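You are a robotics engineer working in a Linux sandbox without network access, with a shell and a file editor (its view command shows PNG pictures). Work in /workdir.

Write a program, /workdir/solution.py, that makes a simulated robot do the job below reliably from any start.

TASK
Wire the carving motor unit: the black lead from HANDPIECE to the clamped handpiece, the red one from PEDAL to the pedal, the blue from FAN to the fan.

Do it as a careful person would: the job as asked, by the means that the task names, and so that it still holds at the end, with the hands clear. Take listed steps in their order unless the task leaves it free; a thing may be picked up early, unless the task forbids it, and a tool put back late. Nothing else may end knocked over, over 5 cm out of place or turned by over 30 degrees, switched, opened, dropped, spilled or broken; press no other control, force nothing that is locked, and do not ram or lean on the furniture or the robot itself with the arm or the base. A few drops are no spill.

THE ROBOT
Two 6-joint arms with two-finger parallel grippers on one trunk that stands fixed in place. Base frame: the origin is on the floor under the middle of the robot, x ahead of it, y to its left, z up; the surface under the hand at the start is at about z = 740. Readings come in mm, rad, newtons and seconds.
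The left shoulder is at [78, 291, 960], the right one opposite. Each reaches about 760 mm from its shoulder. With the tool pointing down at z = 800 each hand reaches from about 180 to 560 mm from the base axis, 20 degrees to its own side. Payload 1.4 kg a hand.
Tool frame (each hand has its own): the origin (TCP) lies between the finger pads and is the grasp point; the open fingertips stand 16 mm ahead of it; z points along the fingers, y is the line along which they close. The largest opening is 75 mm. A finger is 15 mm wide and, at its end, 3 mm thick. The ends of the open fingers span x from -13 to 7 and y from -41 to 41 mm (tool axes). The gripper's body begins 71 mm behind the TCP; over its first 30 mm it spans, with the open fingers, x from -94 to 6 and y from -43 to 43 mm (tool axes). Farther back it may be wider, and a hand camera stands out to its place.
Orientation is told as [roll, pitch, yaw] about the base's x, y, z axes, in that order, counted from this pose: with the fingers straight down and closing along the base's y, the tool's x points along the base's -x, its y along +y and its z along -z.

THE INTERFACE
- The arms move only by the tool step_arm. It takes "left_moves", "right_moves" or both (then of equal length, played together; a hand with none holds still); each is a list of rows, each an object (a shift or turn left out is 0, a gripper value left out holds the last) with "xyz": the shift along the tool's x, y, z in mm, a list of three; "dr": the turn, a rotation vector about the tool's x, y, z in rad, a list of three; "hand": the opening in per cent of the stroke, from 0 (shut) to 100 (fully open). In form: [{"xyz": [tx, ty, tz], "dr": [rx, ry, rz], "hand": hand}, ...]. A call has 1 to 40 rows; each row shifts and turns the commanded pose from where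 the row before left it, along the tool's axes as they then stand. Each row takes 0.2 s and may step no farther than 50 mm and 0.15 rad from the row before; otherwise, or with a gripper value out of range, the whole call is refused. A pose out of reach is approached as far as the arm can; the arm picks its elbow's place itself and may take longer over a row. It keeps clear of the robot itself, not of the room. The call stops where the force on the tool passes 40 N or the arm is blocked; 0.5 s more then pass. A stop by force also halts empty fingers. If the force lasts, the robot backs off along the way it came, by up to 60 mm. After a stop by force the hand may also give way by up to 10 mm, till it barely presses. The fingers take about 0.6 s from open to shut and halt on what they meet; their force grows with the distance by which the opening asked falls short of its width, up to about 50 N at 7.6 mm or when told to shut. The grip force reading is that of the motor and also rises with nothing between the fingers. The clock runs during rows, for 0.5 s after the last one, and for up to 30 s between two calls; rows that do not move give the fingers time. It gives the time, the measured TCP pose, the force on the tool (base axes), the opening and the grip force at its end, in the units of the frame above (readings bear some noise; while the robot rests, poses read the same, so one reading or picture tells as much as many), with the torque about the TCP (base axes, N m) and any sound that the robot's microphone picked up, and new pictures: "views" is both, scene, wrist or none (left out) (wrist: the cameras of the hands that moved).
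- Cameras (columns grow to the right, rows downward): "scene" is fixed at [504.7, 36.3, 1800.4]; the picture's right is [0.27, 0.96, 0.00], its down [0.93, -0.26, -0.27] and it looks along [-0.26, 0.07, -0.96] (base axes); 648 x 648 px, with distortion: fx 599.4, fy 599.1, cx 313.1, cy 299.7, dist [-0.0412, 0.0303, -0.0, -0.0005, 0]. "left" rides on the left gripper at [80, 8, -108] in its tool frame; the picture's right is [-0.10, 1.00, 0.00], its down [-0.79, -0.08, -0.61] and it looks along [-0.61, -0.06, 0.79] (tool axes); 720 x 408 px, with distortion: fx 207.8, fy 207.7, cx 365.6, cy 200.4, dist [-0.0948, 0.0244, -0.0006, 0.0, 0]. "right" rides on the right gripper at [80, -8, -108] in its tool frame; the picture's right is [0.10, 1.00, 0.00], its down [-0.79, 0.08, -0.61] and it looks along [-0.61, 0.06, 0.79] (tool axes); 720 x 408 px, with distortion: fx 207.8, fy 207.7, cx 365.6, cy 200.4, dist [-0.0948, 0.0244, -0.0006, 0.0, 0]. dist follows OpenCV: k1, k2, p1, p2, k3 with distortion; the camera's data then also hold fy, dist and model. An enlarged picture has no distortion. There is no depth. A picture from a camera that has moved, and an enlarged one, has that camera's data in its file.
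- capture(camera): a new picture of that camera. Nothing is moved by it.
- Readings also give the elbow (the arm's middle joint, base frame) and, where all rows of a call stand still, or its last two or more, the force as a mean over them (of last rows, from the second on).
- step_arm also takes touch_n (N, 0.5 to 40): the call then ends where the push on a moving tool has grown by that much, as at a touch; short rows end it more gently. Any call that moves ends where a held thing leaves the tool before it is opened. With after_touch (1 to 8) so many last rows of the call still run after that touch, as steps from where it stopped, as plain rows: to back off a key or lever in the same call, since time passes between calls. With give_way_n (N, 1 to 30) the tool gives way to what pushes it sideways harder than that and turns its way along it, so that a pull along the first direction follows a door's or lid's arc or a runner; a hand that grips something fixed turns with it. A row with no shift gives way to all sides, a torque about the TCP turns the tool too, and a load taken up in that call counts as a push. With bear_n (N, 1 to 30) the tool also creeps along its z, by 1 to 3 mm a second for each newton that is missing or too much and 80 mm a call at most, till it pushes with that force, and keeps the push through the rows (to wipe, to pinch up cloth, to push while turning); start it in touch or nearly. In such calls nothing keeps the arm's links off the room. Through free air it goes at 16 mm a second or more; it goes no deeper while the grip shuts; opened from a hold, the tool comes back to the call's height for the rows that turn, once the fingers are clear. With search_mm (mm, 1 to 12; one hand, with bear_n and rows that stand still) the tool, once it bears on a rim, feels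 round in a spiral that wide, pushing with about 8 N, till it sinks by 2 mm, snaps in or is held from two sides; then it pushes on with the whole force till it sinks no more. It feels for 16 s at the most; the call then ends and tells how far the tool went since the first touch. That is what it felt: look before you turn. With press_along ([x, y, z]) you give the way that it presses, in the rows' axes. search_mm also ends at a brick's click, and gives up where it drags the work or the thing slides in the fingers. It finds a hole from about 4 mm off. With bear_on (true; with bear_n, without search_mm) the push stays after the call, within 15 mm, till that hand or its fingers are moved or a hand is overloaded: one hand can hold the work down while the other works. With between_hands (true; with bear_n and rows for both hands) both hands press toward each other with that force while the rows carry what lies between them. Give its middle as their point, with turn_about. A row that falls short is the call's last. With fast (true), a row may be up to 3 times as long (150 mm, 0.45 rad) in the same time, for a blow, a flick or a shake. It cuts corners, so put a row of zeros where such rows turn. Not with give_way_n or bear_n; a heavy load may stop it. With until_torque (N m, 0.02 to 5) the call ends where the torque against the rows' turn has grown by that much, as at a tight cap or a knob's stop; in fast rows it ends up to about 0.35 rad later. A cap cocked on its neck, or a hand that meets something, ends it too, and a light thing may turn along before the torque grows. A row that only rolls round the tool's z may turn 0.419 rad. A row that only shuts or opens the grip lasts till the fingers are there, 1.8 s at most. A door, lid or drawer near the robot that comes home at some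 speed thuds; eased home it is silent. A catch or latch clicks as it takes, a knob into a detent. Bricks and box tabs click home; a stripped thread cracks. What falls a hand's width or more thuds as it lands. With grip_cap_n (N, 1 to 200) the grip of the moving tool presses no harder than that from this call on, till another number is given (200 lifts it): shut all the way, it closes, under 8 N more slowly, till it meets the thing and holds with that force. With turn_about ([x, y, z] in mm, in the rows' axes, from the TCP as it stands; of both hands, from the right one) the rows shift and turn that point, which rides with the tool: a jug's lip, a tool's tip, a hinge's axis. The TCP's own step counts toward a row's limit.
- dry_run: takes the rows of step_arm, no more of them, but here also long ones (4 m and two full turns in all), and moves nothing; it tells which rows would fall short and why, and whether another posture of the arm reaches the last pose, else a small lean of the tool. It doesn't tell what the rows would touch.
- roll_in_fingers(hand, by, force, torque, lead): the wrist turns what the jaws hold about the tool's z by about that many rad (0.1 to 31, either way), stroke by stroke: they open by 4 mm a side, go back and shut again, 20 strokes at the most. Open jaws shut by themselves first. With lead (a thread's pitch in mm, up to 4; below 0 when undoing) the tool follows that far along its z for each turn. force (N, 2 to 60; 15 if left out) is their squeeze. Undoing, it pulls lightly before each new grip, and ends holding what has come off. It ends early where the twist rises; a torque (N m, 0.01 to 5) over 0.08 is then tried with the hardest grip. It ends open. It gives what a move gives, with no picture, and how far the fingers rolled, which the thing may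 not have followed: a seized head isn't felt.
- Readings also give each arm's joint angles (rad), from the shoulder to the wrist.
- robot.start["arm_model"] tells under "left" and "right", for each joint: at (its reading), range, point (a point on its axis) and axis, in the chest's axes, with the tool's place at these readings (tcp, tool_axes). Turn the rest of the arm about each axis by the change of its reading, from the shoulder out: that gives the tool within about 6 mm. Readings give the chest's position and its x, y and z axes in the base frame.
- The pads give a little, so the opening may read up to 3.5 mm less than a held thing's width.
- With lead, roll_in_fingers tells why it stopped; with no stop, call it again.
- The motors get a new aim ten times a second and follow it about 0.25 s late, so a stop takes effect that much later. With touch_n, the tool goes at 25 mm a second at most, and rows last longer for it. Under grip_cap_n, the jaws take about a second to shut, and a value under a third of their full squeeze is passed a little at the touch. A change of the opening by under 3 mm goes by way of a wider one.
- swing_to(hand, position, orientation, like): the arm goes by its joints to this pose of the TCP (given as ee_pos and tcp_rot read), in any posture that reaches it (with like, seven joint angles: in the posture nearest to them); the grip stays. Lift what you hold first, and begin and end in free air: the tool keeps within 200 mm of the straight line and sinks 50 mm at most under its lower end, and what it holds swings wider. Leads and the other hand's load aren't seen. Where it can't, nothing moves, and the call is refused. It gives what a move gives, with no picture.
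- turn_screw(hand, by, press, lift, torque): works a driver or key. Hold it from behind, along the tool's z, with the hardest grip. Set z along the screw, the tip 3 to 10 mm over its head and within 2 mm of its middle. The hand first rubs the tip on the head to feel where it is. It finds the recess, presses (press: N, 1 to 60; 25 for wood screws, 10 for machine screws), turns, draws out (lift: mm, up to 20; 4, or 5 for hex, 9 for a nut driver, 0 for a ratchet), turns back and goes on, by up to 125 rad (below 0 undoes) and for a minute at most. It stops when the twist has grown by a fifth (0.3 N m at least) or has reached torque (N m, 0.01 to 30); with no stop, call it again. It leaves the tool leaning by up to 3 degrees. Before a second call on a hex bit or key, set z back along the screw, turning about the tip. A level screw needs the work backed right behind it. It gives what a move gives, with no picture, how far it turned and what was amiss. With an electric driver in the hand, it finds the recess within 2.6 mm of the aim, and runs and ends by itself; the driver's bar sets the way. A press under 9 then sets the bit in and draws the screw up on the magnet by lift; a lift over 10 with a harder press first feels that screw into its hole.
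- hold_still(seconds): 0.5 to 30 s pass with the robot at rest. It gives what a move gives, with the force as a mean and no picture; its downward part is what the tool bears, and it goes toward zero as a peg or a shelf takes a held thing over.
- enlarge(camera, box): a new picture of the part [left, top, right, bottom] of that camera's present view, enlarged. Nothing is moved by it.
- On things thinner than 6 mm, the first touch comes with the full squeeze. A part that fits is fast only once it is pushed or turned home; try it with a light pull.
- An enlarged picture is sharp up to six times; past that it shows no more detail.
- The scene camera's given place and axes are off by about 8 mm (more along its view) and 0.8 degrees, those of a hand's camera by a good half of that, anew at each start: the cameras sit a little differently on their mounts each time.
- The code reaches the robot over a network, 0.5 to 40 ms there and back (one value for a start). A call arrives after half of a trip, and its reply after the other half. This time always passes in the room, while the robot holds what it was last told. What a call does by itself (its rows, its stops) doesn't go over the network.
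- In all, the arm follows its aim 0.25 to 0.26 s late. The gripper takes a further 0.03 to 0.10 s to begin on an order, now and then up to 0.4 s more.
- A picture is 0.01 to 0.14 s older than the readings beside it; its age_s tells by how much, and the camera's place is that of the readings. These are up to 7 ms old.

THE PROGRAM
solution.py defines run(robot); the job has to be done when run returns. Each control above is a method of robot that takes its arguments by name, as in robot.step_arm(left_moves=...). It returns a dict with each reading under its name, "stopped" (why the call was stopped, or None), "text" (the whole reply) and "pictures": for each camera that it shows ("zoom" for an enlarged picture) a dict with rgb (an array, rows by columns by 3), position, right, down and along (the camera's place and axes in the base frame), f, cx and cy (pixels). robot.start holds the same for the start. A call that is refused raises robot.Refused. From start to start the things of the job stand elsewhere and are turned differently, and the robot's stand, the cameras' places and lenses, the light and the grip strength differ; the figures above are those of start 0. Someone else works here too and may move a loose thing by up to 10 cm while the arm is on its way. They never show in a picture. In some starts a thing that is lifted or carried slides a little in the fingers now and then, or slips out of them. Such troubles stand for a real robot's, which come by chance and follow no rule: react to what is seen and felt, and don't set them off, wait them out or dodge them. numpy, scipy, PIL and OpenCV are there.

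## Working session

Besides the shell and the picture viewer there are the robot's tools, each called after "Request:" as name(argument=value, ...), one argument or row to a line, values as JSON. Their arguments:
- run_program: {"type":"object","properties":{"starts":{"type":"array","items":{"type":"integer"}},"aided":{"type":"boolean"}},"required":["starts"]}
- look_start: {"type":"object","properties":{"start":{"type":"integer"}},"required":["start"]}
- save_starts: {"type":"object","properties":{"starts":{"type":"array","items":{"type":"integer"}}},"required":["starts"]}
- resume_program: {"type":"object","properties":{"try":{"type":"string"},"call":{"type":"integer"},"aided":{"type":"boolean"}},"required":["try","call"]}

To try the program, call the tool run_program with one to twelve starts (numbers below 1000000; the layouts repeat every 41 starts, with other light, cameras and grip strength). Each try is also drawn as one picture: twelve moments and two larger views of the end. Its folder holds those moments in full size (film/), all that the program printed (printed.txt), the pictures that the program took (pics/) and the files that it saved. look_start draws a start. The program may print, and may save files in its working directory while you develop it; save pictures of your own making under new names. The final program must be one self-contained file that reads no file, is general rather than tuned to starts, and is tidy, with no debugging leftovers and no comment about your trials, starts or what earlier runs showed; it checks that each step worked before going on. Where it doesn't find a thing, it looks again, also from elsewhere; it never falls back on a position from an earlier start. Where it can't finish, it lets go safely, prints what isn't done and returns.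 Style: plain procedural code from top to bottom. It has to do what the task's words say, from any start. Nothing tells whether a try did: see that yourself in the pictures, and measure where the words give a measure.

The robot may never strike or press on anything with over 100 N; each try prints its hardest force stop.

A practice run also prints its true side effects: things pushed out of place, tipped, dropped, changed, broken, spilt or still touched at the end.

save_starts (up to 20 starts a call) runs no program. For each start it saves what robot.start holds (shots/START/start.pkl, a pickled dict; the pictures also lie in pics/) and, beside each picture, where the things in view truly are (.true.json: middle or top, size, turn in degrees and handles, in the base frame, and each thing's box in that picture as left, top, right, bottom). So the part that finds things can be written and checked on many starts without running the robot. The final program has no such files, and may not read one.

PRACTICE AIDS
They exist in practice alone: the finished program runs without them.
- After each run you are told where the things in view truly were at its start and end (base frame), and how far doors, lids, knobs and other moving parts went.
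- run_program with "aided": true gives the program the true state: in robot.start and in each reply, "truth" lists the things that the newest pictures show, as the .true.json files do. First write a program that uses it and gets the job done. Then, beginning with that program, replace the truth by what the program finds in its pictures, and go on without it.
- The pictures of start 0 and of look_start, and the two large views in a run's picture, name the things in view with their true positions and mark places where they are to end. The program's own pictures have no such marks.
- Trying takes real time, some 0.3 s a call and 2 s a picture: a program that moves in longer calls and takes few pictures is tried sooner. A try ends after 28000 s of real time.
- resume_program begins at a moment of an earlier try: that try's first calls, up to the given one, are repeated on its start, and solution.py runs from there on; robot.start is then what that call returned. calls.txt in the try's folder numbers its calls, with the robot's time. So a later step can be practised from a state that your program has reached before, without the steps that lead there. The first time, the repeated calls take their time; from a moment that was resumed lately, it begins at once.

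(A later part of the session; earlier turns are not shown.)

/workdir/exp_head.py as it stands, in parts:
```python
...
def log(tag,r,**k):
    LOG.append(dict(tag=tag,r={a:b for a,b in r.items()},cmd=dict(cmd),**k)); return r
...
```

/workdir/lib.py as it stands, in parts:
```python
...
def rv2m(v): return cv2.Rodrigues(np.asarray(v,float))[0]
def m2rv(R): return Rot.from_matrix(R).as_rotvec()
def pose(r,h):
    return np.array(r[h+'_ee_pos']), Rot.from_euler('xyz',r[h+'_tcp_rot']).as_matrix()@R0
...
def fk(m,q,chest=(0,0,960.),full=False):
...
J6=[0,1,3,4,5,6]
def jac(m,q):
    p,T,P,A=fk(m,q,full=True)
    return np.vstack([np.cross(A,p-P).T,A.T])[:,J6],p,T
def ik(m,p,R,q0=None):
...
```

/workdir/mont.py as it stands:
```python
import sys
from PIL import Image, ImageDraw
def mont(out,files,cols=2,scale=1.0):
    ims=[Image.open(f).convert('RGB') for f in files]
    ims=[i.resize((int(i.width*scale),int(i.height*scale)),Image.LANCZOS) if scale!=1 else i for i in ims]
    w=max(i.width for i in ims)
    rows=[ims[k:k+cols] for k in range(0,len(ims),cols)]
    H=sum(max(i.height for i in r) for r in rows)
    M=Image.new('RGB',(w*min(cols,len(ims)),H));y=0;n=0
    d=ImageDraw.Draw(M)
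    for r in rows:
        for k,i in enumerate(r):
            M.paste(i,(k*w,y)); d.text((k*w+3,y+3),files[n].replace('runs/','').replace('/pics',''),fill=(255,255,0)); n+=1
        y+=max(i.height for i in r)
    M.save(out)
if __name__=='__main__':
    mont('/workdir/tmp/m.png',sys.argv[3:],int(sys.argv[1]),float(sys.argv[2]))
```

```bash
cd /workdir; cat > t2.py <<'EOF'
from lib import *
np.set_printoptions(precision=1,suppress=True,linewidth=200)
L=pickle.load(open('runs/003_start0/log.pkl','rb'))
M=L[0]['r']['arm_model']
print(L[1]['r']['text'][:300]); print([l for l in L[1]['r']['text'].split('\n') if ':' not in l[:45]], L[1]['r'].keys())
h='left'
D=[];TT=[]
for e in L[4:]:
    if e.get('h')!=h or e['tag']=='hold':continue
    r=e['r'];p,R=e['cmd'][h];p=p+[0,-21,0]
    q=np.array(r[h+'_joint angles'])
    qc,_,_=ik(M[h],p,R,q)
    J,_,_=jac(M[h],q);J[:3]/=1000
    tau=J.T@np.r_[r[h+'_contact_force'],r[h+'_ft_torque']]
    D.append((qc-q)[J6]);TT.append(tau)
    if len(D)<30:print(e['tag'],(qc-q)[J6]*1000,np.array2string(tau,precision=2))
D=np.array(D);TT=np.array(TT)
for j in range(6):print(j,np.polyfit(D[:,j],TT[:,j],1),np.corrcoef(D[:,j],TT[:,j])[0,1])
EOF
python3 t2.py; which matplotlib; python3 -c "import matplotlib; print(matplotlib.__version__)"; pip list 2>/dev/null | head -40
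```

```text
time: 2.6
left_ee_pos: [323.4, 494.6, 1017.3]
left_tcp_rot: [0.017, -0.014, 0.015]
left_contact_force: [-4.3, -2.1, -2.6]
left_ft_torque: [0.04, -0.03, 0.04]
left_finger_gap: 75.0
left_grasp_force: 0.2
left_joint angles: [-0.562, 0.356, 0.0, 1.253, 1.513, 1.58, -0.546]
left_elbow: [155.0, 359.9, 120
['left hand out of reach, approached as far as the arm can: row 10 (row 10: joint 4 at its end (1 is at the shoulder); short by 24.0 mm and 0.0 rad)', "left joints allow a turn about the tool's z of: [1.396, -0.349]"] dict_keys(['stopped', 'text', 'time', 'left_ee_pos', 'left_tcp_rot', 'left_contact_force', 'left_ft_torque', 'left_finger_gap', 'left_grasp_force', 'left_joint angles', 'left_elbow', 'left hand out of reach, approached as far as the arm can', 'right_ee_pos', 'right_tcp_rot', 'right_contact_force', 'right_ft_torque', 'right_finger_gap', 'right_grasp_force', 'right_joint angles', 'right_elbow', "left joints allow a turn about the tool's z of", 'chest position', 'chest axes', 'truth', 'pictures'])
go [  6.4  -1.9 -22.9   4.3  -2.2  32.5] [ 0.18 -0.24 -1.49 -1.12 -0.01 -0.11]
pic [  4.4  -1.9 -24.9  13.3  -2.2  15.5] [-0.09 -0.43 -1.33 -0.78  0.09 -0.08]
go [ -3.3   0.6 -20.9   4.8   3.8  28.8] [-0.28 -0.28 -0.99 -0.59  0.23 -0.12]
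pic [ -6.3   0.6 -22.9  13.8   3.8   5.8] [ 0.1  -0.41 -1.25 -0.71 -0.1  -0.03]
go [ -5.2  28.5 -51.1  22.1   4.8  25.8] [ 0.11  0.26  0.68  0.5   0.   -0.09]
pic [ -7.2  28.5 -51.1  24.1   4.8   3.8] [-0.12  0.1   0.73  0.63  0.06 -0.11]
go [ -6.5  32.7 -60.2  11.6  17.6  19.2] [ 0.23  0.61  1.83  1.32 -0.05 -0.22]
pic [ -7.5  30.7 -55.2  14.6   5.6   4.2] [-0.18  0.4   1.37  1.04  0.1  -0.18]
go [ -4.2  34.1 -48.8  40.2 -13.9 -29.7] [-0.4   0.97  1.91  1.33  0.25 -0.14]
pic [ -4.2  32.1 -48.8  26.2 -13.9 -17.7] [ 0.03  0.71  1.79  1.34  0.   -0.09]
go [ -4.  -20.9  -8.3  -1.6 -14.  -20.6] [ 0.31  0.1  -1.07 -0.97 -0.08  0.08]
pic [ -6.  -20.9  -8.3   3.4 -16.  -15.6] [-0.25 -0.45 -1.37 -0.96  0.07  0.04]
go [-17.8 -27.2  -4.9 -13.2 -35.1 -42.4] [-0.05 -0.32 -1.6  -1.09  0.07 -0.02]
pic [-17.8 -27.2  -4.9   2.8 -19.1 -16.4] [ 0.06 -0.11 -0.94 -0.64  0.03  0.02]
go [-17.9  19.2 -14.7   9.4 -50.4 -51.8] [-0.16 -0.55 -0.66 -0.26 -0.    0.04]
pic [-15.9  16.2 -16.7  21.4 -20.4 -23.8] [-0.18 -0.22 -0.19 -0.01  0.05  0.09]
go [-11.9  25.3 -33.   51.4  10.8  14.7] [ 0.39  0.21  1.21  0.75 -0.18  0.06]
pic [-13.9  18.3 -31.   35.4   1.8   2.7] [ 0.15  0.75  1.42  0.77 -0.09  0.01]
go [-14.9   8.9  -4.2 -17.1  -0.2   0.7] [-0.51 -0.38 -0.35 -0.14  0.06 -0.04]
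pic [-14.9   6.9  -6.2   0.9  -0.2   0.7] [-0.29 -0.07 -0.15 -0.06  0.07 -0.05]
go [-17.7 -33.2  -1.8  24.6 -35.4 -42.5] [-0.39  0.42 -0.55 -0.45  0.29 -0.09]
pic [-14.7 -30.2  -4.8  24.6 -22.4 -22.5] [-0.11  0.47 -0.47 -0.37  0.2  -0.03]
go [ -7.3 -17.4 -14.3  54.  -29.5 -41.7] [-0.21 -0.44 -1.49 -0.88  0.11 -0.13]
pic [ -6.3 -17.4 -16.3  36.  -20.5 -15.7] [-0.44  0.1  -0.87 -0.63  0.37 -0.09]
go [  0.3 -20.6  -5.4 -11.6  22.4  36.3] [-0.26  0.17 -0.7  -0.43  0.21 -0.14]
pic [ -1.7 -18.6  -7.4   7.4   1.4   3.3] [-0.72  0.12 -0.96 -0.57  0.45 -0.2 ]
go [ -7.  -21.3 -10.4   7.   22.3  32.2] [-0.27  0.33 -0.44 -0.2   0.16 -0.11]
pic [ -7.  -21.3 -10.4  10.    0.3   2.2] [ 0.06  0.24 -0.43 -0.2  -0.03 -0.07]
go [ -8.1  10.1 -29.8  58.8  20.   32.3] [-0.31  0.23  1.01  0.53  0.18 -0.12]
0 [-10.1  -0.2] -0.20548565321959483
1 [3.5 0.2] 0.21143457471471816
2 [-41.6  -1. ] -0.7783184705354242
3 [12.7 -0.2] 0.4852854432109277
4 [3.7 0.1] 0.3750527167663087
5 [-2.5 -0. ] -0.5843438205587748which: no matplotlib in (/usr/local/sbin:/usr/local/bin:/usr/sbin:/usr/bin:/sbin:/bin)
Traceback (most recent call last):
  File "<string>", line 1, in <module>
    import matplotlib; print(matplotlib.__version__)
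    ^^^^^^^^^^^^^^^^^
ModuleNotFoundError: No module named 'matplotlib'
```

```bash
cd /workdir/runs/003_start0/pics; ls | grep png | tr '\n' ' '; python3 /workdir/mont.py 3 0.75 $(ls *left.png | sed -n '2p;4p;6p;8p;9p;11p;13p;16p;19p;21p;23p;26p')
```

```text
000_left.png 000_right.png 000_scene.png 004_scene.png 007_left.png 011_left.png 014_left.png 023_left.png 027_left.png 031_left.png 034_left.png 043_left.png 047_left.png 051_left.png 054_left.png 058_left.png 062_left.png 065_left.png 069_left.png 078_left.png 081_left.png 090_left.png 094_left.png 098_left.png 101_left.png 105_left.png 108_left.png 112_left.png 115_left.png 119_left.png 122_left.png 126_left.png 130_right.png 134_right.png 137_right.png 145_right.png 149_right.png 152_right.png 156_right.png 164_right.png 167_right.png 170_right.png 174_right.png 177_right.png 180_right.png 184_right.png 187_right.png 195_right.png 198_right.png 206_right.png 209_right.png 213_right.png 216_right.png 219_right.png 222_right.png 226_right.png 229_right.png 232_right.png 235_right.png 239_right.png 241_left.png 
```

View /workdir/tmp/m.png

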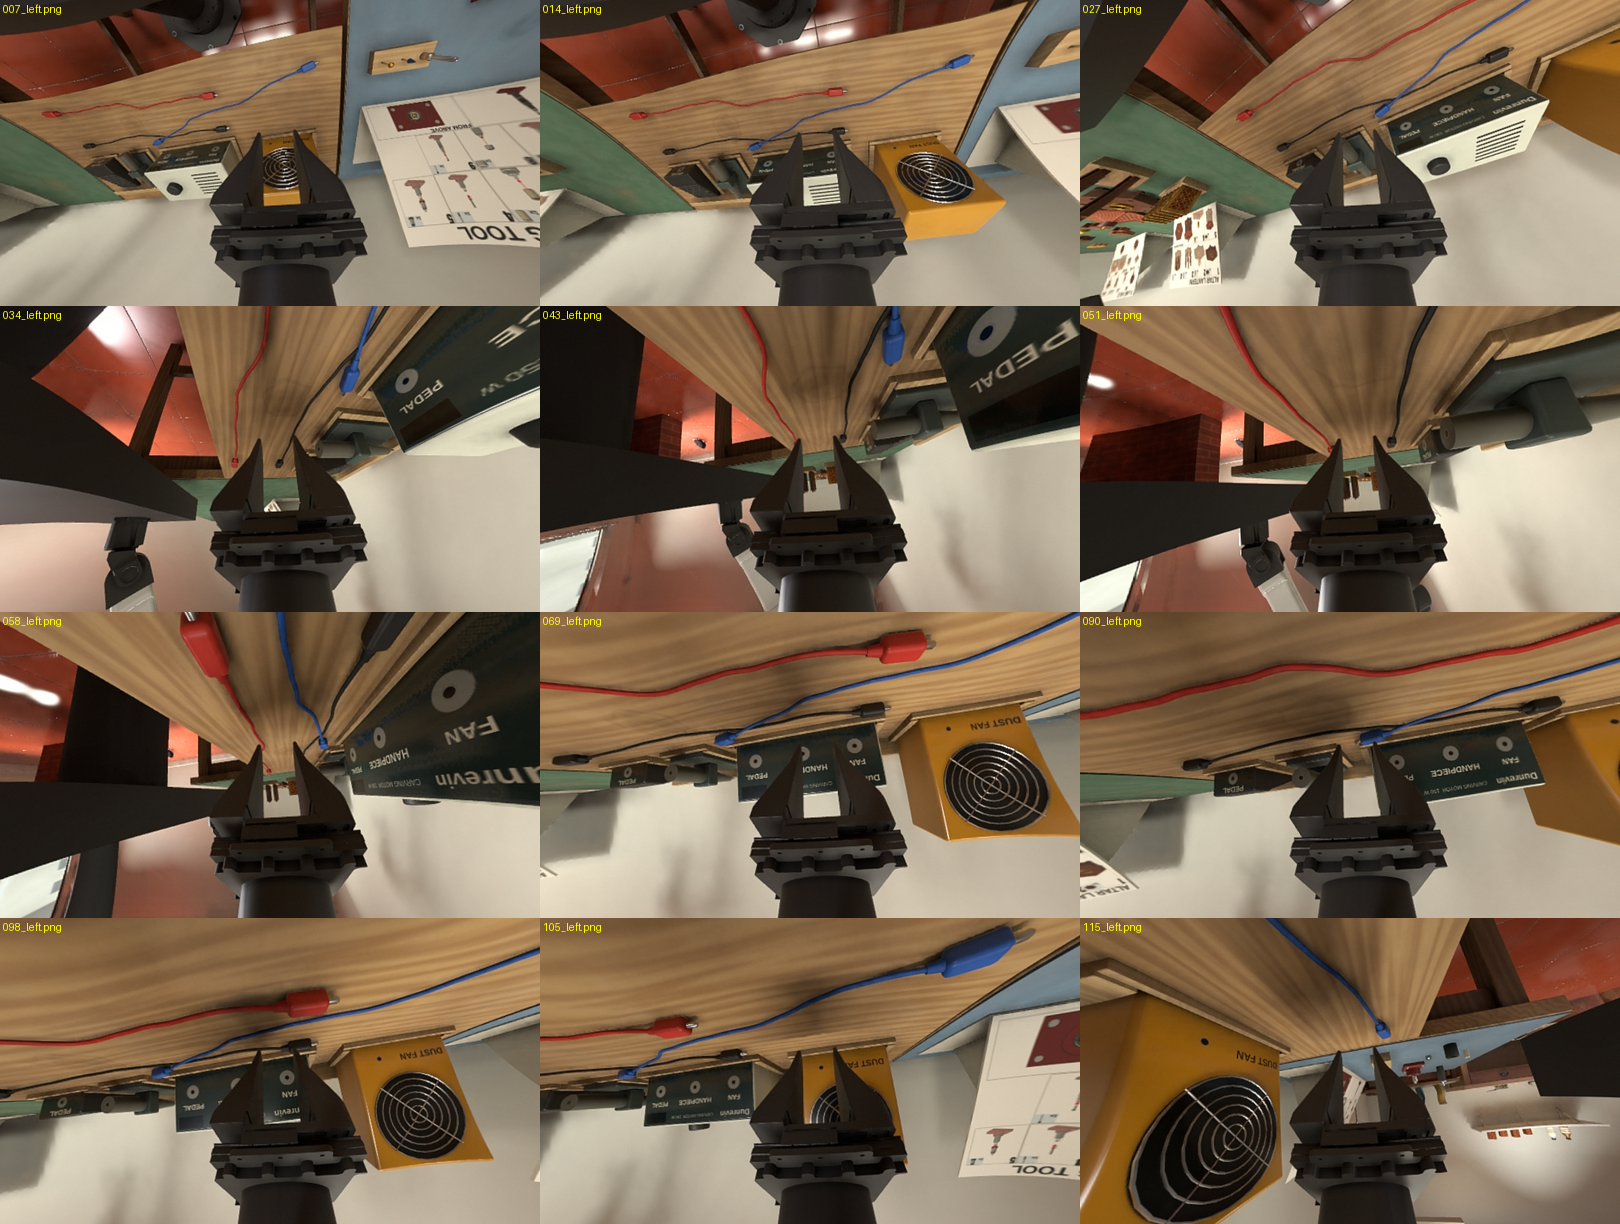

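```bash
cd /workdir; cat >> lib.py <<'EOF'
def camR(c):
    R=np.array([c['right'],c['down'],c['along']],float).T
    U,_,V=np.linalg.svd(R);return U@V
def rays(c,uv):
    uv=np.asarray(uv,float).reshape(-1,2)
    x=(uv-[c['cx'],c['cy']])/[c['f'],c.get('fy',c['f'])]
    if 'dist' in c:
        k1,k2,p1,p2,k3=c['dist'];d=x.copy()
        for _ in range(25):
            r2=(x**2).sum(1);g=1+k1*r2+k2*r2**2+k3*r2**3
            t=np.c_[2*p1*x[:,0]*x[:,1]+p2*(r2+2*x[:,0]**2),p1*(r2+2*x[:,1]**2)+2*p2*x[:,0]*x[:,1]]
            x=x-(x*g[:,None]+t-d)/(1+3*k1*r2+5*k2*r2**2+7*k3*r2**3)[:,None]
    v=np.c_[x,np.ones(len(x))]
    return v/np.linalg.norm(v,axis=1,keepdims=True)
def pix(c,v):
    v=np.asarray(v,float);x=v[...,0]/v[...,2];y=v[...,1]/v[...,2]
    if 'dist' in c:
        k1,k2,p1,p2,k3=c['dist'];r2=x*x+y*y;g=1+k1*r2+k2*r2**2+k3*r2**3
        x,y=x*g+2*p1*x*y+p2*(r2+2*x*x),y*g+p1*(r2+2*y*y)+2*p2*x*y
    return np.stack([x*c['f']+c['cx'],y*c.get('fy',c['f'])+c['cy']],-1)
def manhattan(c,R,dbg=False):
    g=cv2.cvtColor(c['rgb'],cv2.COLOR_RGB2GRAY)
    g=(255*(g/255.)**0.7).astype(np.uint8)
    S=cv2.createLineSegmentDetector().detect(g)[0].reshape(-1,4)
    m=(S[:,:2]+S[:,2:])/2
    own=(m[:,1]>165)&(np.abs(m[:,0]-365)<150)
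    S=S[~own&(np.hypot(*(S[:,:2]-S[:,2:]).T)>14)]
    a,b=rays(c,S[:,:2]),rays(c,S[:,2:]);n=np.cross(a,b);L=np.linalg.norm(n,axis=1);n/=L[:,None]
    Lp=np.hypot(*(S[:,:2]-S[:,2:]).T)
    sig=np.hypot(0.003,0.35/Lp)
    for tol in (0.08,0.06,0.04,0.03,0.02,0.01,0.005,0.003,0,0,0):
        N=n@R.T;k=np.abs(N).argmin(1);e=N[np.arange(len(N)),k]
        s=np.hypot(sig,tol);w=np.sqrt(Lp/30)**(tol>0.01)/s/(1+(e/s/1.5)**2)
        J=np.cross(N,np.eye(3)[k]);H=(J*w[:,None]).T@(J*w[:,None])+np.eye(3)/0.1**2
        R=rv2m(-np.linalg.solve(H,(J*w[:,None]).T@(e*w)))@R
    return R,np.linalg.inv(H)
EOF
cat > t3.py <<'EOF'
from lib import *
np.set_printoptions(precision=2,suppress=True,linewidth=200)
L=pickle.load(open('runs/003_start0/log.pkl','rb'))
M=L[0]['r']['arm_model']
for e in L:
    if e['tag']!='pic':continue
    h=e['h'];r=e['r'];c=r['pictures'][h]
    R,C=manhattan(c,camR(c));p,T=pose(r,h)
    d=m2rv(R@camR(c).T)
    J,_,_=jac(M[h],r[h+'_joint angles'])
    print(h,p.round(),np.degrees(r[h+'_tcp_rot']).round(),'base',np.degrees(d),'sd',np.degrees(np.sqrt(np.diag(C))),'tool',np.degrees(T.T@d),'wrist',np.degrees(np.linalg.solve(J[3:,3:],d)))
EOF
python3 t3.py
```

```text
left [327. 381. 994.] [-0.  1. -1.] base [-1.38 -0.06 -4.77] sd [0.15 0.12 0.08] tool [ 1.31 -0.07  4.79] wrist [ 0.27 -1.29 -4.78]
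left [327. 277. 955.] [-0.  1. -1.] base [-0.72  0.3  -4.71] sd [0.17 0.11 0.08] tool [0.68 0.31 4.72] wrist [ 0.26 -0.7  -4.72]
left [312. 179. 946.] [-0.  0. -1.] base [-0.59  0.46 -4.7 ] sd [0.22 0.09 0.08] tool [0.6  0.47 4.7 ] wrist [ 0.22 -0.73 -4.7 ]
left [319.  83. 937.] [ 0. -9. -1.] base [-0.2   0.62 -4.75] sd [0.23 0.09 0.1 ] tool [0.98 0.6  4.65] wrist [-0.11 -1.15 -4.66]
left [327. -18. 921.] [  0. -11. -19.] base [ 1.58  0.14 -4.63] sd [0.1  0.11 0.09] tool [-0.55  0.64  4.82] wrist [ 0.83  0.16 -4.74]
left [337. -19. 870.] [  1. -19. -44.] base [ 1.9  -0.61 -4.54] sd [0.09 0.13 0.1 ] tool [-0.24  0.83  4.88] wrist [ 0.85  0.18 -4.85]
left [333. -21. 838.] [ -0. -28. -69.] base [ 1.6  -1.86 -4.45] sd [0.1  0.15 0.11] tool [0.05 0.86 5.01] wrist [ 0.86  0.24 -5.16]
left [347. -24. 823.] [  1. -42. -90.] base [ 0.39 -2.94 -3.77] sd [0.08 0.13 0.16] tool [0.34 0.31 4.78] wrist [ 0.53 -0.06 -5.04]
left [ 344. -104.  822.] [  1. -43. -92.] base [ 0.61 -3.08 -3.75] sd [0.09 0.18 0.13] tool [0.32 0.6  4.84] wrist [ 0.76  0.07 -5.18]
left [ 344. -105.  792.] [  0. -42. -91.] base [ 0.82 -3.58 -3.34] sd [0.12 0.18 0.19] tool [-0.4   0.86  4.88] wrist [ 0.55  0.82 -5.12]
left [346.  38. 778.] [ -1. -41. -89.] base [ 0.24 -2.78 -3.41] sd [0.11 0.24 0.17] tool [0.1  0.25 4.39] wrist [ 0.3   0.11 -4.55]
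left [349. 140. 792.] [  0. -41. -89.] base [-0.3  -2.76 -3.5 ] sd [0.08 0.23 0.13] tool [ 0.22 -0.33  4.45] wrist [ 0.1  -0.37 -4.51]
left [356. 140. 803.] [ -1. -41. -60.] base [ 1.6  -2.45 -3.7 ] sd [0.09 0.1  0.14] tool [0.25 0.21 4.71] wrist [ 0.34 -0.09 -4.86]
left [364. 140. 802.] [  0. -41. -30.] base [ 2.22 -1.01 -4.03] sd [0.15 0.11 0.12] tool [0.8  0.25 4.64] wrist [ 0.29 -0.78 -4.65]
left [368. 137. 810.] [ -1. -43.  -0.] base [ 3.61  0.68 -3.51] sd [0.11 0.13 0.22] tool [-0.24  0.77  5.01] wrist [ 0.85 -0.14 -4.69]
left [368.  57. 813.] [ -1. -43.   0.] base [ 5.4  -0.47 -0.09] sd [0.19 0.2  0.38] tool [-3.92 -0.4   3.73] wrist [ 2.35  3.35 -2.6 ]
left [364. -22. 811.] [ -1. -42.  -0.] base [ 4.35  0.12 -3.12] sd [0.12 0.15 0.25] tool [-1.12  0.22  5.23] wrist [ 1.12  0.62 -4.63]
left [363. -21. 790.] [  0. -42.  -1.] base [ 4.33  0.32 -2.99] sd [0.12 0.15 0.27] tool [-1.25  0.34  5.11] wrist [ 1.35  0.61 -4.38]
left [364.  82. 781.] [  2. -41.  -0.] base [ 3.89  0.8  -3.19] sd [0.13 0.14 0.33] tool [-0.8   0.67  4.98] wrist [ 1.16  0.24 -4.42]
left [362. 182. 782.] [  1. -41.   0.] base [ 3.29  0.82 -2.97] sd [0.15 0.12 0.27] tool [-0.53  0.72  4.42] wrist [ 0.92  0.21 -4.11]
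left [365. 261. 796.] [  0. -41.   0.] base [ 2.82  0.44 -3.46] sd [0.11 0.13 0.22] tool [0.16 0.39 4.46] wrist [ 0.36 -0.2  -4.42]
left [360. 340. 792.] [  0. -41.   1.] base [ 1.86  0.57 -2.86] sd [0.11 0.13 0.2 ] tool [0.47 0.54 3.39] wrist [ 0.59 -0.4  -3.45]
left [362. 358. 801.] [  1. -41.  29.] base [ 2.25  2.19 -2.99] sd [0.11 0.08 0.24] tool [-0.29  0.79  4.26] wrist [ 0.88  0.02 -4.01]
left [346. 378. 808.] [ -1. -42.  60.] base [ 0.69  3.27 -3.87] sd [0.08 0.09 0.12] tool [0.23 1.13 4.98] wrist [ 0.7  -1.02 -4.6 ]
left [345. 377. 807.] [ -1. -41.  85.] base [-0.99  3.57 -3.38] sd [0.1  0.09 0.14] tool [-0.38  1.37  4.82] wrist [ 0.72 -1.31 -4.34]
left [345. 377. 850.] [  0. -20.  60.] base [-0.31  1.69 -4.67] sd [0.09 0.08 0.1 ] tool [0.37 1.08 4.85] wrist [ 0.51 -1.02 -4.72]
left [336. 378. 891.] [  1. -10.  30.] base [-0.15  0.66 -4.93] sd [0.1  0.1  0.09] tool [0.68 0.6  4.89] wrist [ 0.42 -0.8  -4.87]
left [324. 379. 996.] [ 1. -1.  1.] base [-1.   -0.15 -4.68] sd [0.15 0.15 0.08] tool [ 1.07 -0.21  4.66] wrist [ 0.04 -1.09 -4.66]
right [ 326. -371.  996.] [0. 1. 1.] base [-2.61  2.26  3.95] sd [0.16 0.09 0.08] tool [ 2.62  2.29 -3.92] wrist [ 1.63  3.08 -3.92]
right [ 326. -268.  954.] [0. 0. 1.] base [-3.91  1.48  3.88] sd [0.19 0.1  0.11] tool [ 3.91  1.53 -3.86] wrist [ 1.88  3.76 -3.86]
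right [ 308. -171.  945.] [0. 1. 1.] base [-4.28  0.12  4.07] sd [0.17 0.11 0.09] tool [ 4.31  0.16 -4.03] wrist [ 1.85  3.9  -4.04]
right [321. -75. 936.] [  0. -10.   1.] base [-4.9  -1.23  3.45] sd [0.22 0.12 0.11] tool [ 4.27 -1.18 -4.22] wrist [ 1.73  4.07 -4.04]
right [326.  29. 920.] [ -0. -11.  19.] base [-5.06 -2.1   3.18] sd [0.14 0.09 0.1 ] tool [ 4.77 -0.31 -4.15] wrist [ 2.16  4.27 -3.94]
right [336.  28. 867.] [ -1. -19.  44.] base [-5.35 -2.31  2.41] sd [0.14 0.09 0.1 ] tool [ 4.39  2.   -4.06] wrist [ 2.45  4.17 -3.93]
right [334.  30. 839.] [ -0. -28.  70.] base [-5.06 -2.41  2.07] sd [0.1  0.21 0.12] tool [ 2.55  3.89 -3.74] wrist [ 2.9   3.67 -4.23]
right [348.  34. 825.] [ -1. -42.  90.] base [-4.56 -2.52  1.72] sd [0.11 0.16 0.15] tool [ 0.72  4.49 -3.06] wrist [ 3.46  3.39 -4.73]
right [345. 115. 825.] [ -1. -43.  92.] base [-4.24 -2.92  1.32] sd [0.11 0.24 0.15] tool [ 1.15  4.24 -2.98] wrist [ 3.27  3.27 -4.41]
right [345. 114. 797.] [ -1. -43.  91.] base [-4.57 -3.2   1.16] sd [0.1  0.29 0.14] tool [ 1.5   4.59 -3.03] wrist [ 3.39  3.75 -4.51]
right [345. -32. 780.] [  1. -41.  89.] base [-3.6  -1.81  3.56] sd [0.16 0.18 0.21] tool [-0.87  3.61 -3.89] wrist [ 3.67  2.05 -5.86]
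right [ 346. -127.  791.] [ -0. -41.  89.] base [-4.46 -0.71  2.37] sd [0.1  0.14 0.16] tool [-0.98  4.44 -2.31] wrist [ 3.54  3.6  -4.49]
right [ 354. -128.  802.] [  1. -42.  60.] base [-4.82 -0.78  0.78] sd [0.09 0.11 0.14] tool [ 1.79  3.81 -2.58] wrist [ 2.62  3.47 -3.68]
right [ 364. -131.  801.] [  0. -41.  31.] base [-5.14 -0.44  0.6 ] sd [0.13 0.16 0.15] tool [ 3.12  2.24 -3.49] wrist [ 2.17  3.18 -3.54]
right [ 366. -128.  810.] [  1. -43.   0.] base [-5.61 -0.22  0.86] sd [0.12 0.17 0.3 ] tool [ 3.52 -0.15 -4.45] wrist [ 1.71  3.16 -3.78]
right [364. -47. 806.] [  1. -42.   1.] base [-5.89 -0.81  0.66] sd [0.14 0.16 0.31] tool [ 3.92 -0.71 -4.46] wrist [ 2.18  3.5  -3.4 ]
right [363.  36. 812.] [  1. -42.   0.] base [-5.73 -2.2   1.67] sd [0.13 0.15 0.22] tool [ 3.13 -2.09 -5.12] wrist [ 1.03  3.67 -4.56]
right [364.  35. 793.] [  0. -42.   1.] base [-5.87 -1.87  1.24] sd [0.11 0.14 0.23] tool [ 3.55 -1.79 -4.87] wrist [ 1.64  3.73 -3.96]
right [364. -69. 781.] [ -2. -42.   1.] base [-5.79 -0.9   2.16] sd [0.11 0.16 0.24] tool [ 2.89 -1.02 -5.44] wrist [ 1.11  2.9  -4.89]
right [ 362. -172.  784.] [ -1. -41.   0.] base [-5.54  0.81  0.37] sd [0.11 0.17 0.28] tool [ 3.91  0.73 -3.96] wrist [ 2.41  3.28 -3.11]
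right [ 365. -251.  794.] [ -1. -41.   0.] base [-4.96  1.56  0.61] sd [0.11 0.16 0.22] tool [ 3.33  1.5  -3.75] wrist [ 2.07  3.03 -3.42]
right [ 366. -331.  792.] [ -1. -41.  -0.] base [-3.84  2.39  0.95] sd [0.16 0.2  0.21] tool [ 2.27  2.33 -3.28] wrist [ 2.13  2.48 -3.42]
right [ 361. -349.  802.] [ -0. -41. -29.] base [-4.23  3.05  0.82] sd [0.13 0.09 0.15] tool [ 3.34  0.57 -4.05] wrist [ 1.8   2.91 -3.5 ]
right [ 345. -368.  807.] [  1. -42. -60.] base [-4.06  3.38  1.34] sd [0.14 0.17 0.23] tool [ 2.78 -1.74 -4.35] wrist [ 1.31  3.1  -3.6 ]
right [ 342. -367.  807.] [  0. -41. -85.] base [-3.68  3.27  3.03] sd [0.1  0.16 0.2 ] tool [ 0.68 -3.35 -4.67] wrist [ 0.55  3.39 -4.31]
right [ 341. -368.  850.] [ -1. -20. -60.] base [-3.54  3.27  3.04] sd [0.14 0.17 0.13] tool [ 3.28 -1.49 -4.42] wrist [ 1.45  3.32 -4.02]
right [ 332. -367.  892.] [ -1. -10. -30.] base [-3.39  3.16  3.44] sd [0.19 0.13 0.13] tool [ 3.86  0.99 -4.17] wrist [ 1.99  3.45 -4.06]
right [ 323. -369.  998.] [-1. -0. -1.] base [-2.92  2.29  3.65] sd [0.17 0.11 0.09] tool [ 2.94  2.18 -3.7 ] wrist [ 1.56  3.3  -3.68]
```

```bash
cd /workdir; cat > t4.py <<'EOF'
from lib import *
import itertools
from scipy.sparse import lil_matrix
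np.set_printoptions(precision=2,suppress=True,linewidth=200)
L=pickle.load(open('runs/003_start0/log.pkl','rb'))
M=L[0]['r']['arm_model']
V=[]
sift=cv2.SIFT_create(contrastThreshold=0.012)
for e in L:
    if e['tag']!='pic':continue
    h=e['h'];r=e['r'];c=r['pictures'][h]
    R,C=manhattan(c,camR(c))
    g=cv2.cvtColor(c['rgb'],cv2.COLOR_RGB2GRAY);m=np.full(g.shape,255,np.uint8);m[165:,265:505]=0
    k,d=sift.detectAndCompute(g,m)
    d=np.sqrt(d/d.sum(1,keepdims=True))
    V.append(dict(h=h,r=r,c=c,R=R,C=C,p=np.array(c['position']),v=rays(c,np.array([a.pt for a in k])-0.25),d=d))
par={}
def find(a):
    while par.setdefault(a,a)!=a:a=par[a]
    return a
for i,j in itertools.combinations(range(len(V)),2):
    a,b=V[i],V[j]
    S=a['d']@b['d'].T;o=np.argsort(-S,1)[:,:2];n=np.arange(len(S))
    d1=np.sqrt(np.maximum(0,2-2*S[n,o[:,0]]));d2=np.sqrt(2-2*S[n,o[:,1]])
    ok=(d1<0.72*d2)&(S.argmax(0)[o[:,0]]==n)
    if ok.sum()<15:continue
    va=a['v'][ok];vb=b['v'][o[ok,0]]
    E,inl=cv2.findEssentialMat(va[:,:2]/va[:,2:],vb[:,:2]/vb[:,2:],np.eye(3),cv2.RANSAC,0.999,0.005)
    if inl.sum()<14:continue
    for x,y in zip(n[ok][inl[:,0]>0],o[ok,0][inl[:,0]>0]): par[find((i,x))]=find((j,y))
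T={}
for a in list(par):T.setdefault(find(a),[]).append(a)
T=[t for t in T.values() if len(t)>=3 and len({i for i,_ in t})==len(t)]
print(len(T),sum(map(len,T)))
pickle.dump((V,T,M),open('tmp/tracks.pkl','wb'))
EOF
python3 t4.py
cat > t5.py <<'EOF'
from lib import *
np.set_printoptions(precision=2,suppress=True,linewidth=200)
V,T,M=pickle.load(open('tmp/tracks.pkl','rb'))
def skew(v):return np.array([[0,-v[2],v[1]],[v[2],0,-v[0]],[-v[1],v[0],0]])
Rs=[v['R'].copy() for v in V];Ps=[v['p'].copy() for v in V]
def tri(t):
    A=np.eye(3)*1e-7;b=np.zeros(3)
    for i,k in t:
        d=Rs[i]@V[i]['v'][k];Q=np.eye(3)-np.outer(d,d);A=A+Q;b=b+Q@Ps[i]
    return np.linalg.solve(A,b)
X=[tri(t) for t in T]
keep=[n for n,t in enumerate(T) if all((Rs[i]@V[i]['v'][k])@(X[n]-Ps[i])>max(50,0.98*np.linalg.norm(X[n]-Ps[i])) for i,k in t)]
T=[T[n] for n in keep];X=[X[n] for n in keep];print(len(T))
N=len(V)
for it,tol in enumerate([.05,.03,.02,.01,.005,.004,.003,.003,.003,.003,.003,.003]):
    H=np.zeros((6*N,6*N));g=np.zeros(6*N);back=[];E=[];cnt=np.zeros(N)
    for i in range(N):
        W=np.zeros((6,6));W[:3,:3]=np.eye(3)/15**2;W[3:,3:]=np.linalg.inv(V[i]['C']*4)
        d=np.r_[Ps[i]-V[i]['p'],m2rv(Rs[i]@V[i]['R'].T)]
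        W[3:,3:]/=1+d[3:]@W[3:,3:]@d[3:]/4
        H[6*i:6*i+6,6*i:6*i+6]+=W;g[6*i:6*i+6]-=W@d
    for n,t in enumerate(T):
        Hx=np.eye(3)*1e-6;gx=np.zeros(3);B=[];idx=[]
        for i,k in t:
            d=Rs[i]@V[i]['v'][k];u=X[n]-Ps[i];l=np.linalg.norm(u);u=u/l
            e=u-d;Jx=(np.eye(3)-np.outer(u,u))/l;Jc=np.c_[-Jx,skew(d)];en=np.linalg.norm(e);E.append(en);cnt[i]+=en<.004
            w=1/0.002**2/(1+(en/tol)**2)**2
            Hx+=w*Jx.T@Jx;gx-=w*Jx.T@e;B.append(w*Jc.T@Jx);idx+=range(6*i,6*i+6)
            H[6*i:6*i+6,6*i:6*i+6]+=w*Jc.T@Jc;g[6*i:6*i+6]-=w*Jc.T@e
        B=np.vstack(B);Hi=np.linalg.inv(Hx);H[np.ix_(idx,idx)]-=B@Hi@B.T;g[idx]-=B@Hi@gx;back.append((Hi,gx,B,idx))
    d=np.linalg.solve(H,g)
    for n,(Hi,gx,B,idx) in enumerate(back):X[n]=X[n]+Hi@(gx-B.T@d[idx])
    for i in range(N):Ps[i]=Ps[i]+d[6*i:6*i+3];Rs[i]=rv2m(d[6*i+3:6*i+6])@Rs[i]
print(np.median(E))
for i,v in enumerate(V):print(i,v['h'],int(cnt[i]),Ps[i]-v['p'],np.degrees(m2rv(Rs[i]@v['R'].T)))
X=np.array(X);m=(X[:,0]>280)&(X[:,0]<440)&(abs(X[:,1]-100)<350)&(abs(X[:,2]-740)<20);print(np.percentile(X[m,2],[10,25,50,75,90]))
pickle.dump((Rs,Ps,X,cnt),open('tmp/ba.pkl','wb'))
EOF
python3 t5.py
```

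```text
717 2804
671
0.0006679127805155434
0 left 118 [-0.98  5.74 -0.96] [0.18 0.01 0.04]
1 left 114 [-1.    5.46 -0.52] [-0.16 -0.03 -0.05]
2 left 82 [-0.3  7.5 -0. ] [ 0.11  0.04 -0.08]
3 left 61 [-1.92  8.65  0.69] [ 1.17  0.02 -0.09]
4 left 33 [ 1.51  7.82 -0.76] [-0.02  0.02 -0.  ]
5 left 15 [ 4.38  8.   -2.48] [-0.03 -0.06 -0.02]
6 left 9 [ 5.5   4.95 -2.93] [ 0.   -0.01  0.04]
7 left 14 [ 7.55  3.92 -3.23] [ 0.06 -0.12 -0.15]
8 left 11 [ 4.61  5.95 -4.18] [ 0.   -0.06  0.09]
9 left 8 [ 5.53  6.32 -2.58] [-0.13  0.4  -0.37]
10 left 6 [ 3.55 -1.29  2.2 ] [ 0.03 -0.27 -0.  ]
11 left 16 [-0.91 -1.23  0.25] [ 0.02 -0.03  0.  ]
12 left 15 [ 4.28  5.89 -1.03] [ 0.01 -0.    0.01]
13 left 3 [-5.11  0.43  3.1 ] [-0.03  0.01  0.  ]
14 left 77 [-5.89  1.65  0.33] [ 0.04 -0.23 -0.17]
15 left 87 [-5.15  4.36 -0.35] [-1.44  1.09 -3.58]
16 left 51 [-4.33  5.98 -2.06] [-0.15  0.19 -0.42]
17 left 53 [-3.61  8.01 -0.24] [-0.16  0.43 -0.66]
18 left 64 [-5.81  3.43  1.38] [-0.05  0.16 -0.66]
19 left 71 [-6.82 -1.74  2.42] [ 0.1   0.07 -0.86]
20 left 28 [-7.71 -5.02  1.39] [ 0.13 -0.01 -0.41]
21 left 9 [-7.33 -9.43  1.15] [ 0.67 -0.33 -0.87]
22 left 15 [-3.37 -4.66  0.79] [-0.04  0.   -0.06]
23 left 6 [-9.97 -8.25  2.5 ] [0.02 0.02 0.04]
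24 left 14 [-15.12 -13.71   2.37] [-0.06 -0.01  0.02]
25 left 11 [-9.73 -3.19 -0.56] [-0.03 -0.03 -0.19]
26 left 24 [-6.07  0.07  1.15] [-0.06 -0.03  0.06]
27 left 115 [-0.97  5.09 -0.6 ] [0.09 0.09 0.08]
28 right 121 [3.67 2.2  0.83] [-0.09  0.11  0.03]
29 right 133 [3.14 0.65 0.15] [ 0.24 -0.21  0.14]
30 right 67 [ 3.06 -1.05 -1.16] [-0.04 -0.11 -0.05]
31 right 66 [ 4.09 -6.25 -4.69] [0.37 0.3  0.16]
32 right 41 [ 4.07 -1.29 -2.63] [-0.07 -0.01 -0.09]
33 right 16 [ 6.12 -1.85  0.84] [-0.01  0.01 -0.06]
34 right 5 [ 6.13 -0.48  4.32] [ 0.01  0.04 -0.04]
35 right 13 [ 6.47 -1.72  5.38] [-0.06  0.07 -0.06]
36 right 15 [ 5.69 -0.88  3.98] [-0.   -0.09 -0.03]
37 right 13 [ 5.03 -0.41  4.66] [0.06 0.06 0.19]
38 right 0 [0. 0. 0.] [0. 0. 0.]
39 right 0 [0. 0. 0.] [0. 0. 0.]
40 right 0 [0. 0. 0.] [0. 0. 0.]
41 right 7 [ 4.27 -1.55  1.66] [ 0.01 -0.02  0.01]
42 right 53 [ 3.58 -7.46 -0.4 ] [-0.08 -0.32  0.32]
43 right 77 [  3.43 -10.04  -0.89] [ 0.   -0.5   0.93]
44 right 60 [  2.98 -13.24  -1.81] [-0.16  0.25  0.23]
45 right 59 [  2.5  -12.12  -1.85] [-0.07 -0.18  0.71]
46 right 53 [ 3.1  -9.39  0.71] [-0.11  0.08 -0.4 ]
47 right 35 [ 1.1  -6.96  1.47] [ 0.01 -0.33  1.05]
48 right 29 [ 1.15 -0.49  0.77] [ 0.06 -0.22  0.46]
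49 right 15 [0.79 3.34 0.4 ] [-0.02  0.01 -0.02]
50 right 15 [-1.23  3.41  0.46] [ 0.09 -0.   -0.01]
51 right 1 [-3.01  3.02 -4.91] [ 0.  0. -0.]
52 right 0 [0. 0. 0.] [0. 0. 0.]
53 right 9 [-4.84  5.81 -4.68] [ 0.08 -0.11  0.2 ]
54 right 27 [ 0.73  5.03 -0.94] [ 0.09 -0.04 -0.01]
55 right 111 [3.22 0.99 1.13] [ 0.04 -0.    0.09]
[733.45 737.77 741.36 746.36 751.14]
```

```bash
cd /workdir; cat > t6.py <<'EOF'
from lib import *
np.set_printoptions(precision=2,suppress=True,linewidth=200)
V,T,M=pickle.load(open('tmp/tracks.pkl','rb'))
Rs,Ps,X,cnt=pickle.load(open('tmp/ba.pkl','rb'))
def model(x,v):
    h=v['h'];a=x[:12] if h=='left' else x[12:24]
    q=np.array(v['r'][h+'_joint angles']);p0,T0=fk(M[h],q);q2=q.copy();q2[J6]+=np.radians(a[:6]);p1,T1=fk(M[h],q2)
    D=T1@T0.T
    return D@(v['p']-p0)+p1+T1@a[6:9], T1@rv2m(np.radians(a[9:12]))@T0.T@camR(v['c'])
def res(x,raw=False):
    o=[]
    for i,v in enumerate(V):
        p,R=model(x,v)
        e=np.r_[(Ps[i]-[250,0,900])*(1+x[27]/100)+[250,0,900]+x[24:27]-p,np.degrees(m2rv(Rs[i]@R.T))]
        o.append(e if raw else e*np.r_[[min(1,cnt[i]/40)]*3,[4]*3])
    return np.array(o) if raw else np.r_[np.ravel(o),x[:24]/np.tile([2,2,2,4,4,4,3,3,3,.4,.4,.4],2)]
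s=least_squares(res,np.zeros(28),loss='soft_l1');x=s.x
print(x[:12],x[12:24],x[24:],sep='\n');print(np.sqrt(np.diag(np.linalg.inv(s.jac.T@s.jac))))
for i,e in enumerate(res(x,True)):
    v=V[i];J,_,_=jac(M[v['h']],v['r'][v['h']+'_joint angles'])
    print(i,int(cnt[i]),e[:3],np.linalg.solve(J[3:,3:],e[3:]),np.array(v['r'][v['h']+'_joint angles'])[J6])
EOF
python3 t6.py
```

```text
[-0.35  0.75 -0.19 -0.27 -0.49 -5.02  5.71 -3.9  -6.54 -0.06  0.22  0.13]
[ 0.86  0.75 -0.61  1.96  4.13 -3.05 -2.3   0.82  0.35 -0.54 -0.07 -0.04]
[-1.44  0.09  0.41  2.1 ]
[0.15 0.28 0.36 0.31 0.12 0.45 1.14 1.46 1.21 0.13 0.12 0.42 0.13 0.26 0.35 0.31 0.13 0.41 1.18 1.46 1.15 0.14 0.11 0.39 1.11 0.91 2.15 0.31]
0 118 [-0.05  5.17  0.08] [-0.18 -0.74  0.06] [-0.25  0.2   1.55  1.4   1.57 -0.26]
1 114 [-0.28  3.63 -0.78] [-0.25 -0.42  0.04] [0.07 0.16 1.75 1.24 1.57 0.06]
2 82 [-0.04  4.45 -0.65] [-0.18 -0.13  0.02] [0.39 0.19 1.76 1.2  1.57 0.38]
3 61 [-0.8   4.14  0.61] [ 0.12  0.25 -0.08] [0.67 0.27 1.67 1.07 1.67 0.65]
4 33 [ 0.57  0.24 -0.06] [0.28 0.64 0.04] [0.86 0.57 1.31 1.1  1.67 0.52]
5 15 [ 1.02 -0.26 -2.18] [ 0.26  0.55 -0.06] [0.86 0.51 1.62 0.69 1.61 0.08]
6 9 [-0.77 -2.63 -2.31] [ 0.42  0.49 -0.27] [ 0.83  0.45  1.89  0.35  1.39 -0.34]
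7 14 [-0.04 -2.44 -1.6 ] [ 0.34  0.11 -0.39] [ 0.71  0.47  2.01  0.12  1.05 -0.7 ]
8 11 [-3.59 -1.98 -1.97] [ 0.4   0.3  -0.23] [ 0.85  0.63  1.76  0.14  1.1  -0.59]
9 8 [-2.37 -1.84 -0.9 ] [ 0.43  0.43 -0.32] [ 0.85  0.71  1.76  0.08  1.11 -0.59]
10 6 [-3.55 -6.61  2.85] [-0.05  0.41  0.18] [ 0.58  0.5   2.17  0.03  0.99 -0.85]
11 16 [-7.75 -4.2   0.77] [ 0.08 -0.16  0.19] [ 0.28  0.37  2.29  0.24  0.89 -1.19]
12 15 [ 0.86  0.38 -1.01] [0.04 0.06 0.03] [ 0.34  0.23  2.49 -0.16  1.12 -0.57]
13 3 [-4.19 -5.93  2.58] [-0.17 -0.61  0.26] [ 0.47  0.21  2.56 -0.34  1.53 -0.04]
14 77 [-0.71 -3.02  0.09] [-0.05  0.22 -0.18] [ 0.62  0.21  2.5  -0.23  1.96  0.47]
15 87 [-0.21 -1.87  0.03] [ 0.07  0.37 -0.33] [ 0.81  0.36  2.24 -0.04  2.07  0.65]
16 51 [ 0.29 -1.98 -1.08] [ 0.19  0.67 -0.29] [0.96 0.55 1.93 0.16 2.14 0.8 ]
17 53 [ 1.14 -0.01  0.21] [ 0.46  0.4  -0.21] [0.96 0.61 1.93 0.13 2.14 0.81]
18 64 [-0.5  -2.34  0.7 ] [ 0.26  0.18 -0.3 ] [ 0.78  0.43  2.32 -0.15  2.07  0.64]
19 71 [-1.28 -5.47  1.1 ] [ 0.14  0.07 -0.11] [ 0.5   0.26  2.61 -0.37  1.91  0.39]
20 28 [-2.09 -7.2   0.17] [-0.22 -0.14  0.04] [ 0.18  0.13  2.71 -0.41  1.7   0.14]
21 9 [ -1.56 -10.12  -0.02] [-0.19 -0.31  0.4 ] [-0.17  0.13  2.73 -0.43  1.47 -0.12]
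22 15 [ 5.15 -1.49 -0.37] [0.27 0.26 0.77] [-0.08  0.11  2.68 -0.33  1.85  0.33]
23 6 [-1.33 -0.11  1.72] [ 0.06 -0.52  0.12] [-0.04  0.12  2.58 -0.03  2.16  0.85]
24 14 [-8.09 -2.    2.  ] [ 0.09 -0.68  0.35] [-0.    0.27  2.33  0.44  2.29  1.44]
25 11 [-2.34  4.05 -2.5 ] [-0.1  -0.56 -0.14] [-0.22  0.12  2.23  0.56  1.83  0.8 ]
26 24 [-0.49  2.63 -0.2 ] [-0.08 -0.43  0.  ] [-0.28  0.12  2.05  0.81  1.62  0.24]
27 115 [0.12 4.71 0.31] [-0.33 -0.61  0.22] [-0.25  0.16  1.58  1.38  1.58 -0.23]
28 121 [ 0.17  0.97 -0.27] [-0.53 -0.39  0.05] [-0.22  0.18  1.56  1.4   1.57 -0.23]
29 133 [0.02 2.16 0.6 ] [-0.45 -0.02 -0.  ] [0.1  0.16 1.76 1.23 1.57 0.09]
30 67 [-0.25  2.98  2.1 ] [-0.17  0.36  0.03] [0.41 0.2  1.75 1.2  1.57 0.41]
31 66 [0.78 0.13 0.59] [-0.01  0.01 -0.09] [0.68 0.29 1.64 1.07 1.67 0.67]
32 41 [-0.04  5.14  2.01] [0.4  0.85 0.18] [0.88 0.6  1.26 1.11 1.67 0.53]
33 16 [1.57 1.43 0.59] [0.4  0.93 0.1 ] [0.88 0.54 1.59 0.7  1.62 0.1 ]
34 5 [2.44 0.53 1.47] [ 0.45  0.5  -0.19] [ 0.84  0.46  1.86  0.35  1.4  -0.33]
35 13 [ 4.67 -1.39  2.46] [ 0.55  0.25 -0.46] [ 0.73  0.48  1.98  0.12  1.07 -0.68]
36 15 [4.45 0.81 1.91] [ 0.38  0.26 -0.32] [ 0.87  0.65  1.71  0.15  1.12 -0.57]
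37 13 [3.89 1.37 2.14] [ 0.57  0.49 -0.51] [ 0.87  0.72  1.73  0.08  1.12 -0.57]
38 0 [-2.17 -0.6  -4.31] [ 0.58 -1.27 -1.48] [ 0.6   0.5   2.17  0.02  1.   -0.82]
39 0 [-1.95 -2.33 -4.88] [0.02 0.05 0.18] [ 0.33  0.37  2.29  0.2   0.9  -1.13]
40 0 [-2.82 -0.2  -3.95] [-0.2   0.38  0.4 ] [ 0.38  0.24  2.49 -0.19  1.14 -0.53]
41 7 [ 1.32  0.88 -1.1 ] [-0.02  0.2   0.26] [ 0.5   0.22  2.54 -0.33  1.55 -0.03]
42 53 [ 1.16 -1.15 -1.08] [-0.21  0.06 -0.21] [ 0.65  0.23  2.48 -0.21  1.98  0.5 ]
43 77 [ 0.38 -1.76 -0.52] [-0.03  0.1  -0.34] [ 0.84  0.4   2.21 -0.03  2.08  0.68]
44 60 [-0.19 -3.07 -0.25] [ 0.06  0.08 -0.43] [0.98 0.58 1.87 0.21 2.15 0.82]
45 59 [-0.56 -1.77 -0.62] [-0.02  0.21 -0.51] [0.98 0.63 1.88 0.16 2.15 0.82]
46 53 [ 0.32 -1.2   0.28] [ 0.19 -0.16 -0.29] [ 0.81  0.45  2.27 -0.12  2.09  0.66]
47 35 [-0.83 -1.55 -0.29] [ 0.13 -0.29 -0.13] [ 0.53  0.27  2.59 -0.35  1.93  0.41]
48 29 [ 0.51  2.43 -1.91] [-0.14 -0.27  0.07] [ 0.22  0.14  2.7  -0.41  1.73  0.17]
49 15 [ 1.34  3.3  -3.13] [-0.09 -0.46  0.41] [-0.13  0.14  2.72 -0.44  1.5  -0.09]
50 15 [ 1.55  5.57 -1.42] [ 0.13 -0.21  0.5 ] [-0.04  0.11  2.68 -0.31  1.88  0.36]
51 1 [ 3.26  6.76 -4.86] [ 0.25 -0.32  0.79] [-0.01  0.12  2.58 -0.    2.18  0.89]
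52 0 [10.4   3.51  1.57] [-0.1  -0.68  0.44] [0.04 0.28 2.32 0.48 2.29 1.49]
53 9 [ 1.4   7.69 -1.81] [-0.16 -0.39 -0.06] [-0.19  0.1   2.24  0.57  1.85  0.83]
54 27 [ 2.3   5.78 -0.74] [ 0.04 -0.07 -0.02] [-0.25  0.1   2.06  0.81  1.63  0.27]
55 111 [-0.08 -0.01  0.07] [-0.66 -0.29  0.22] [-0.21  0.16  1.58  1.39  1.59 -0.2 ]
```

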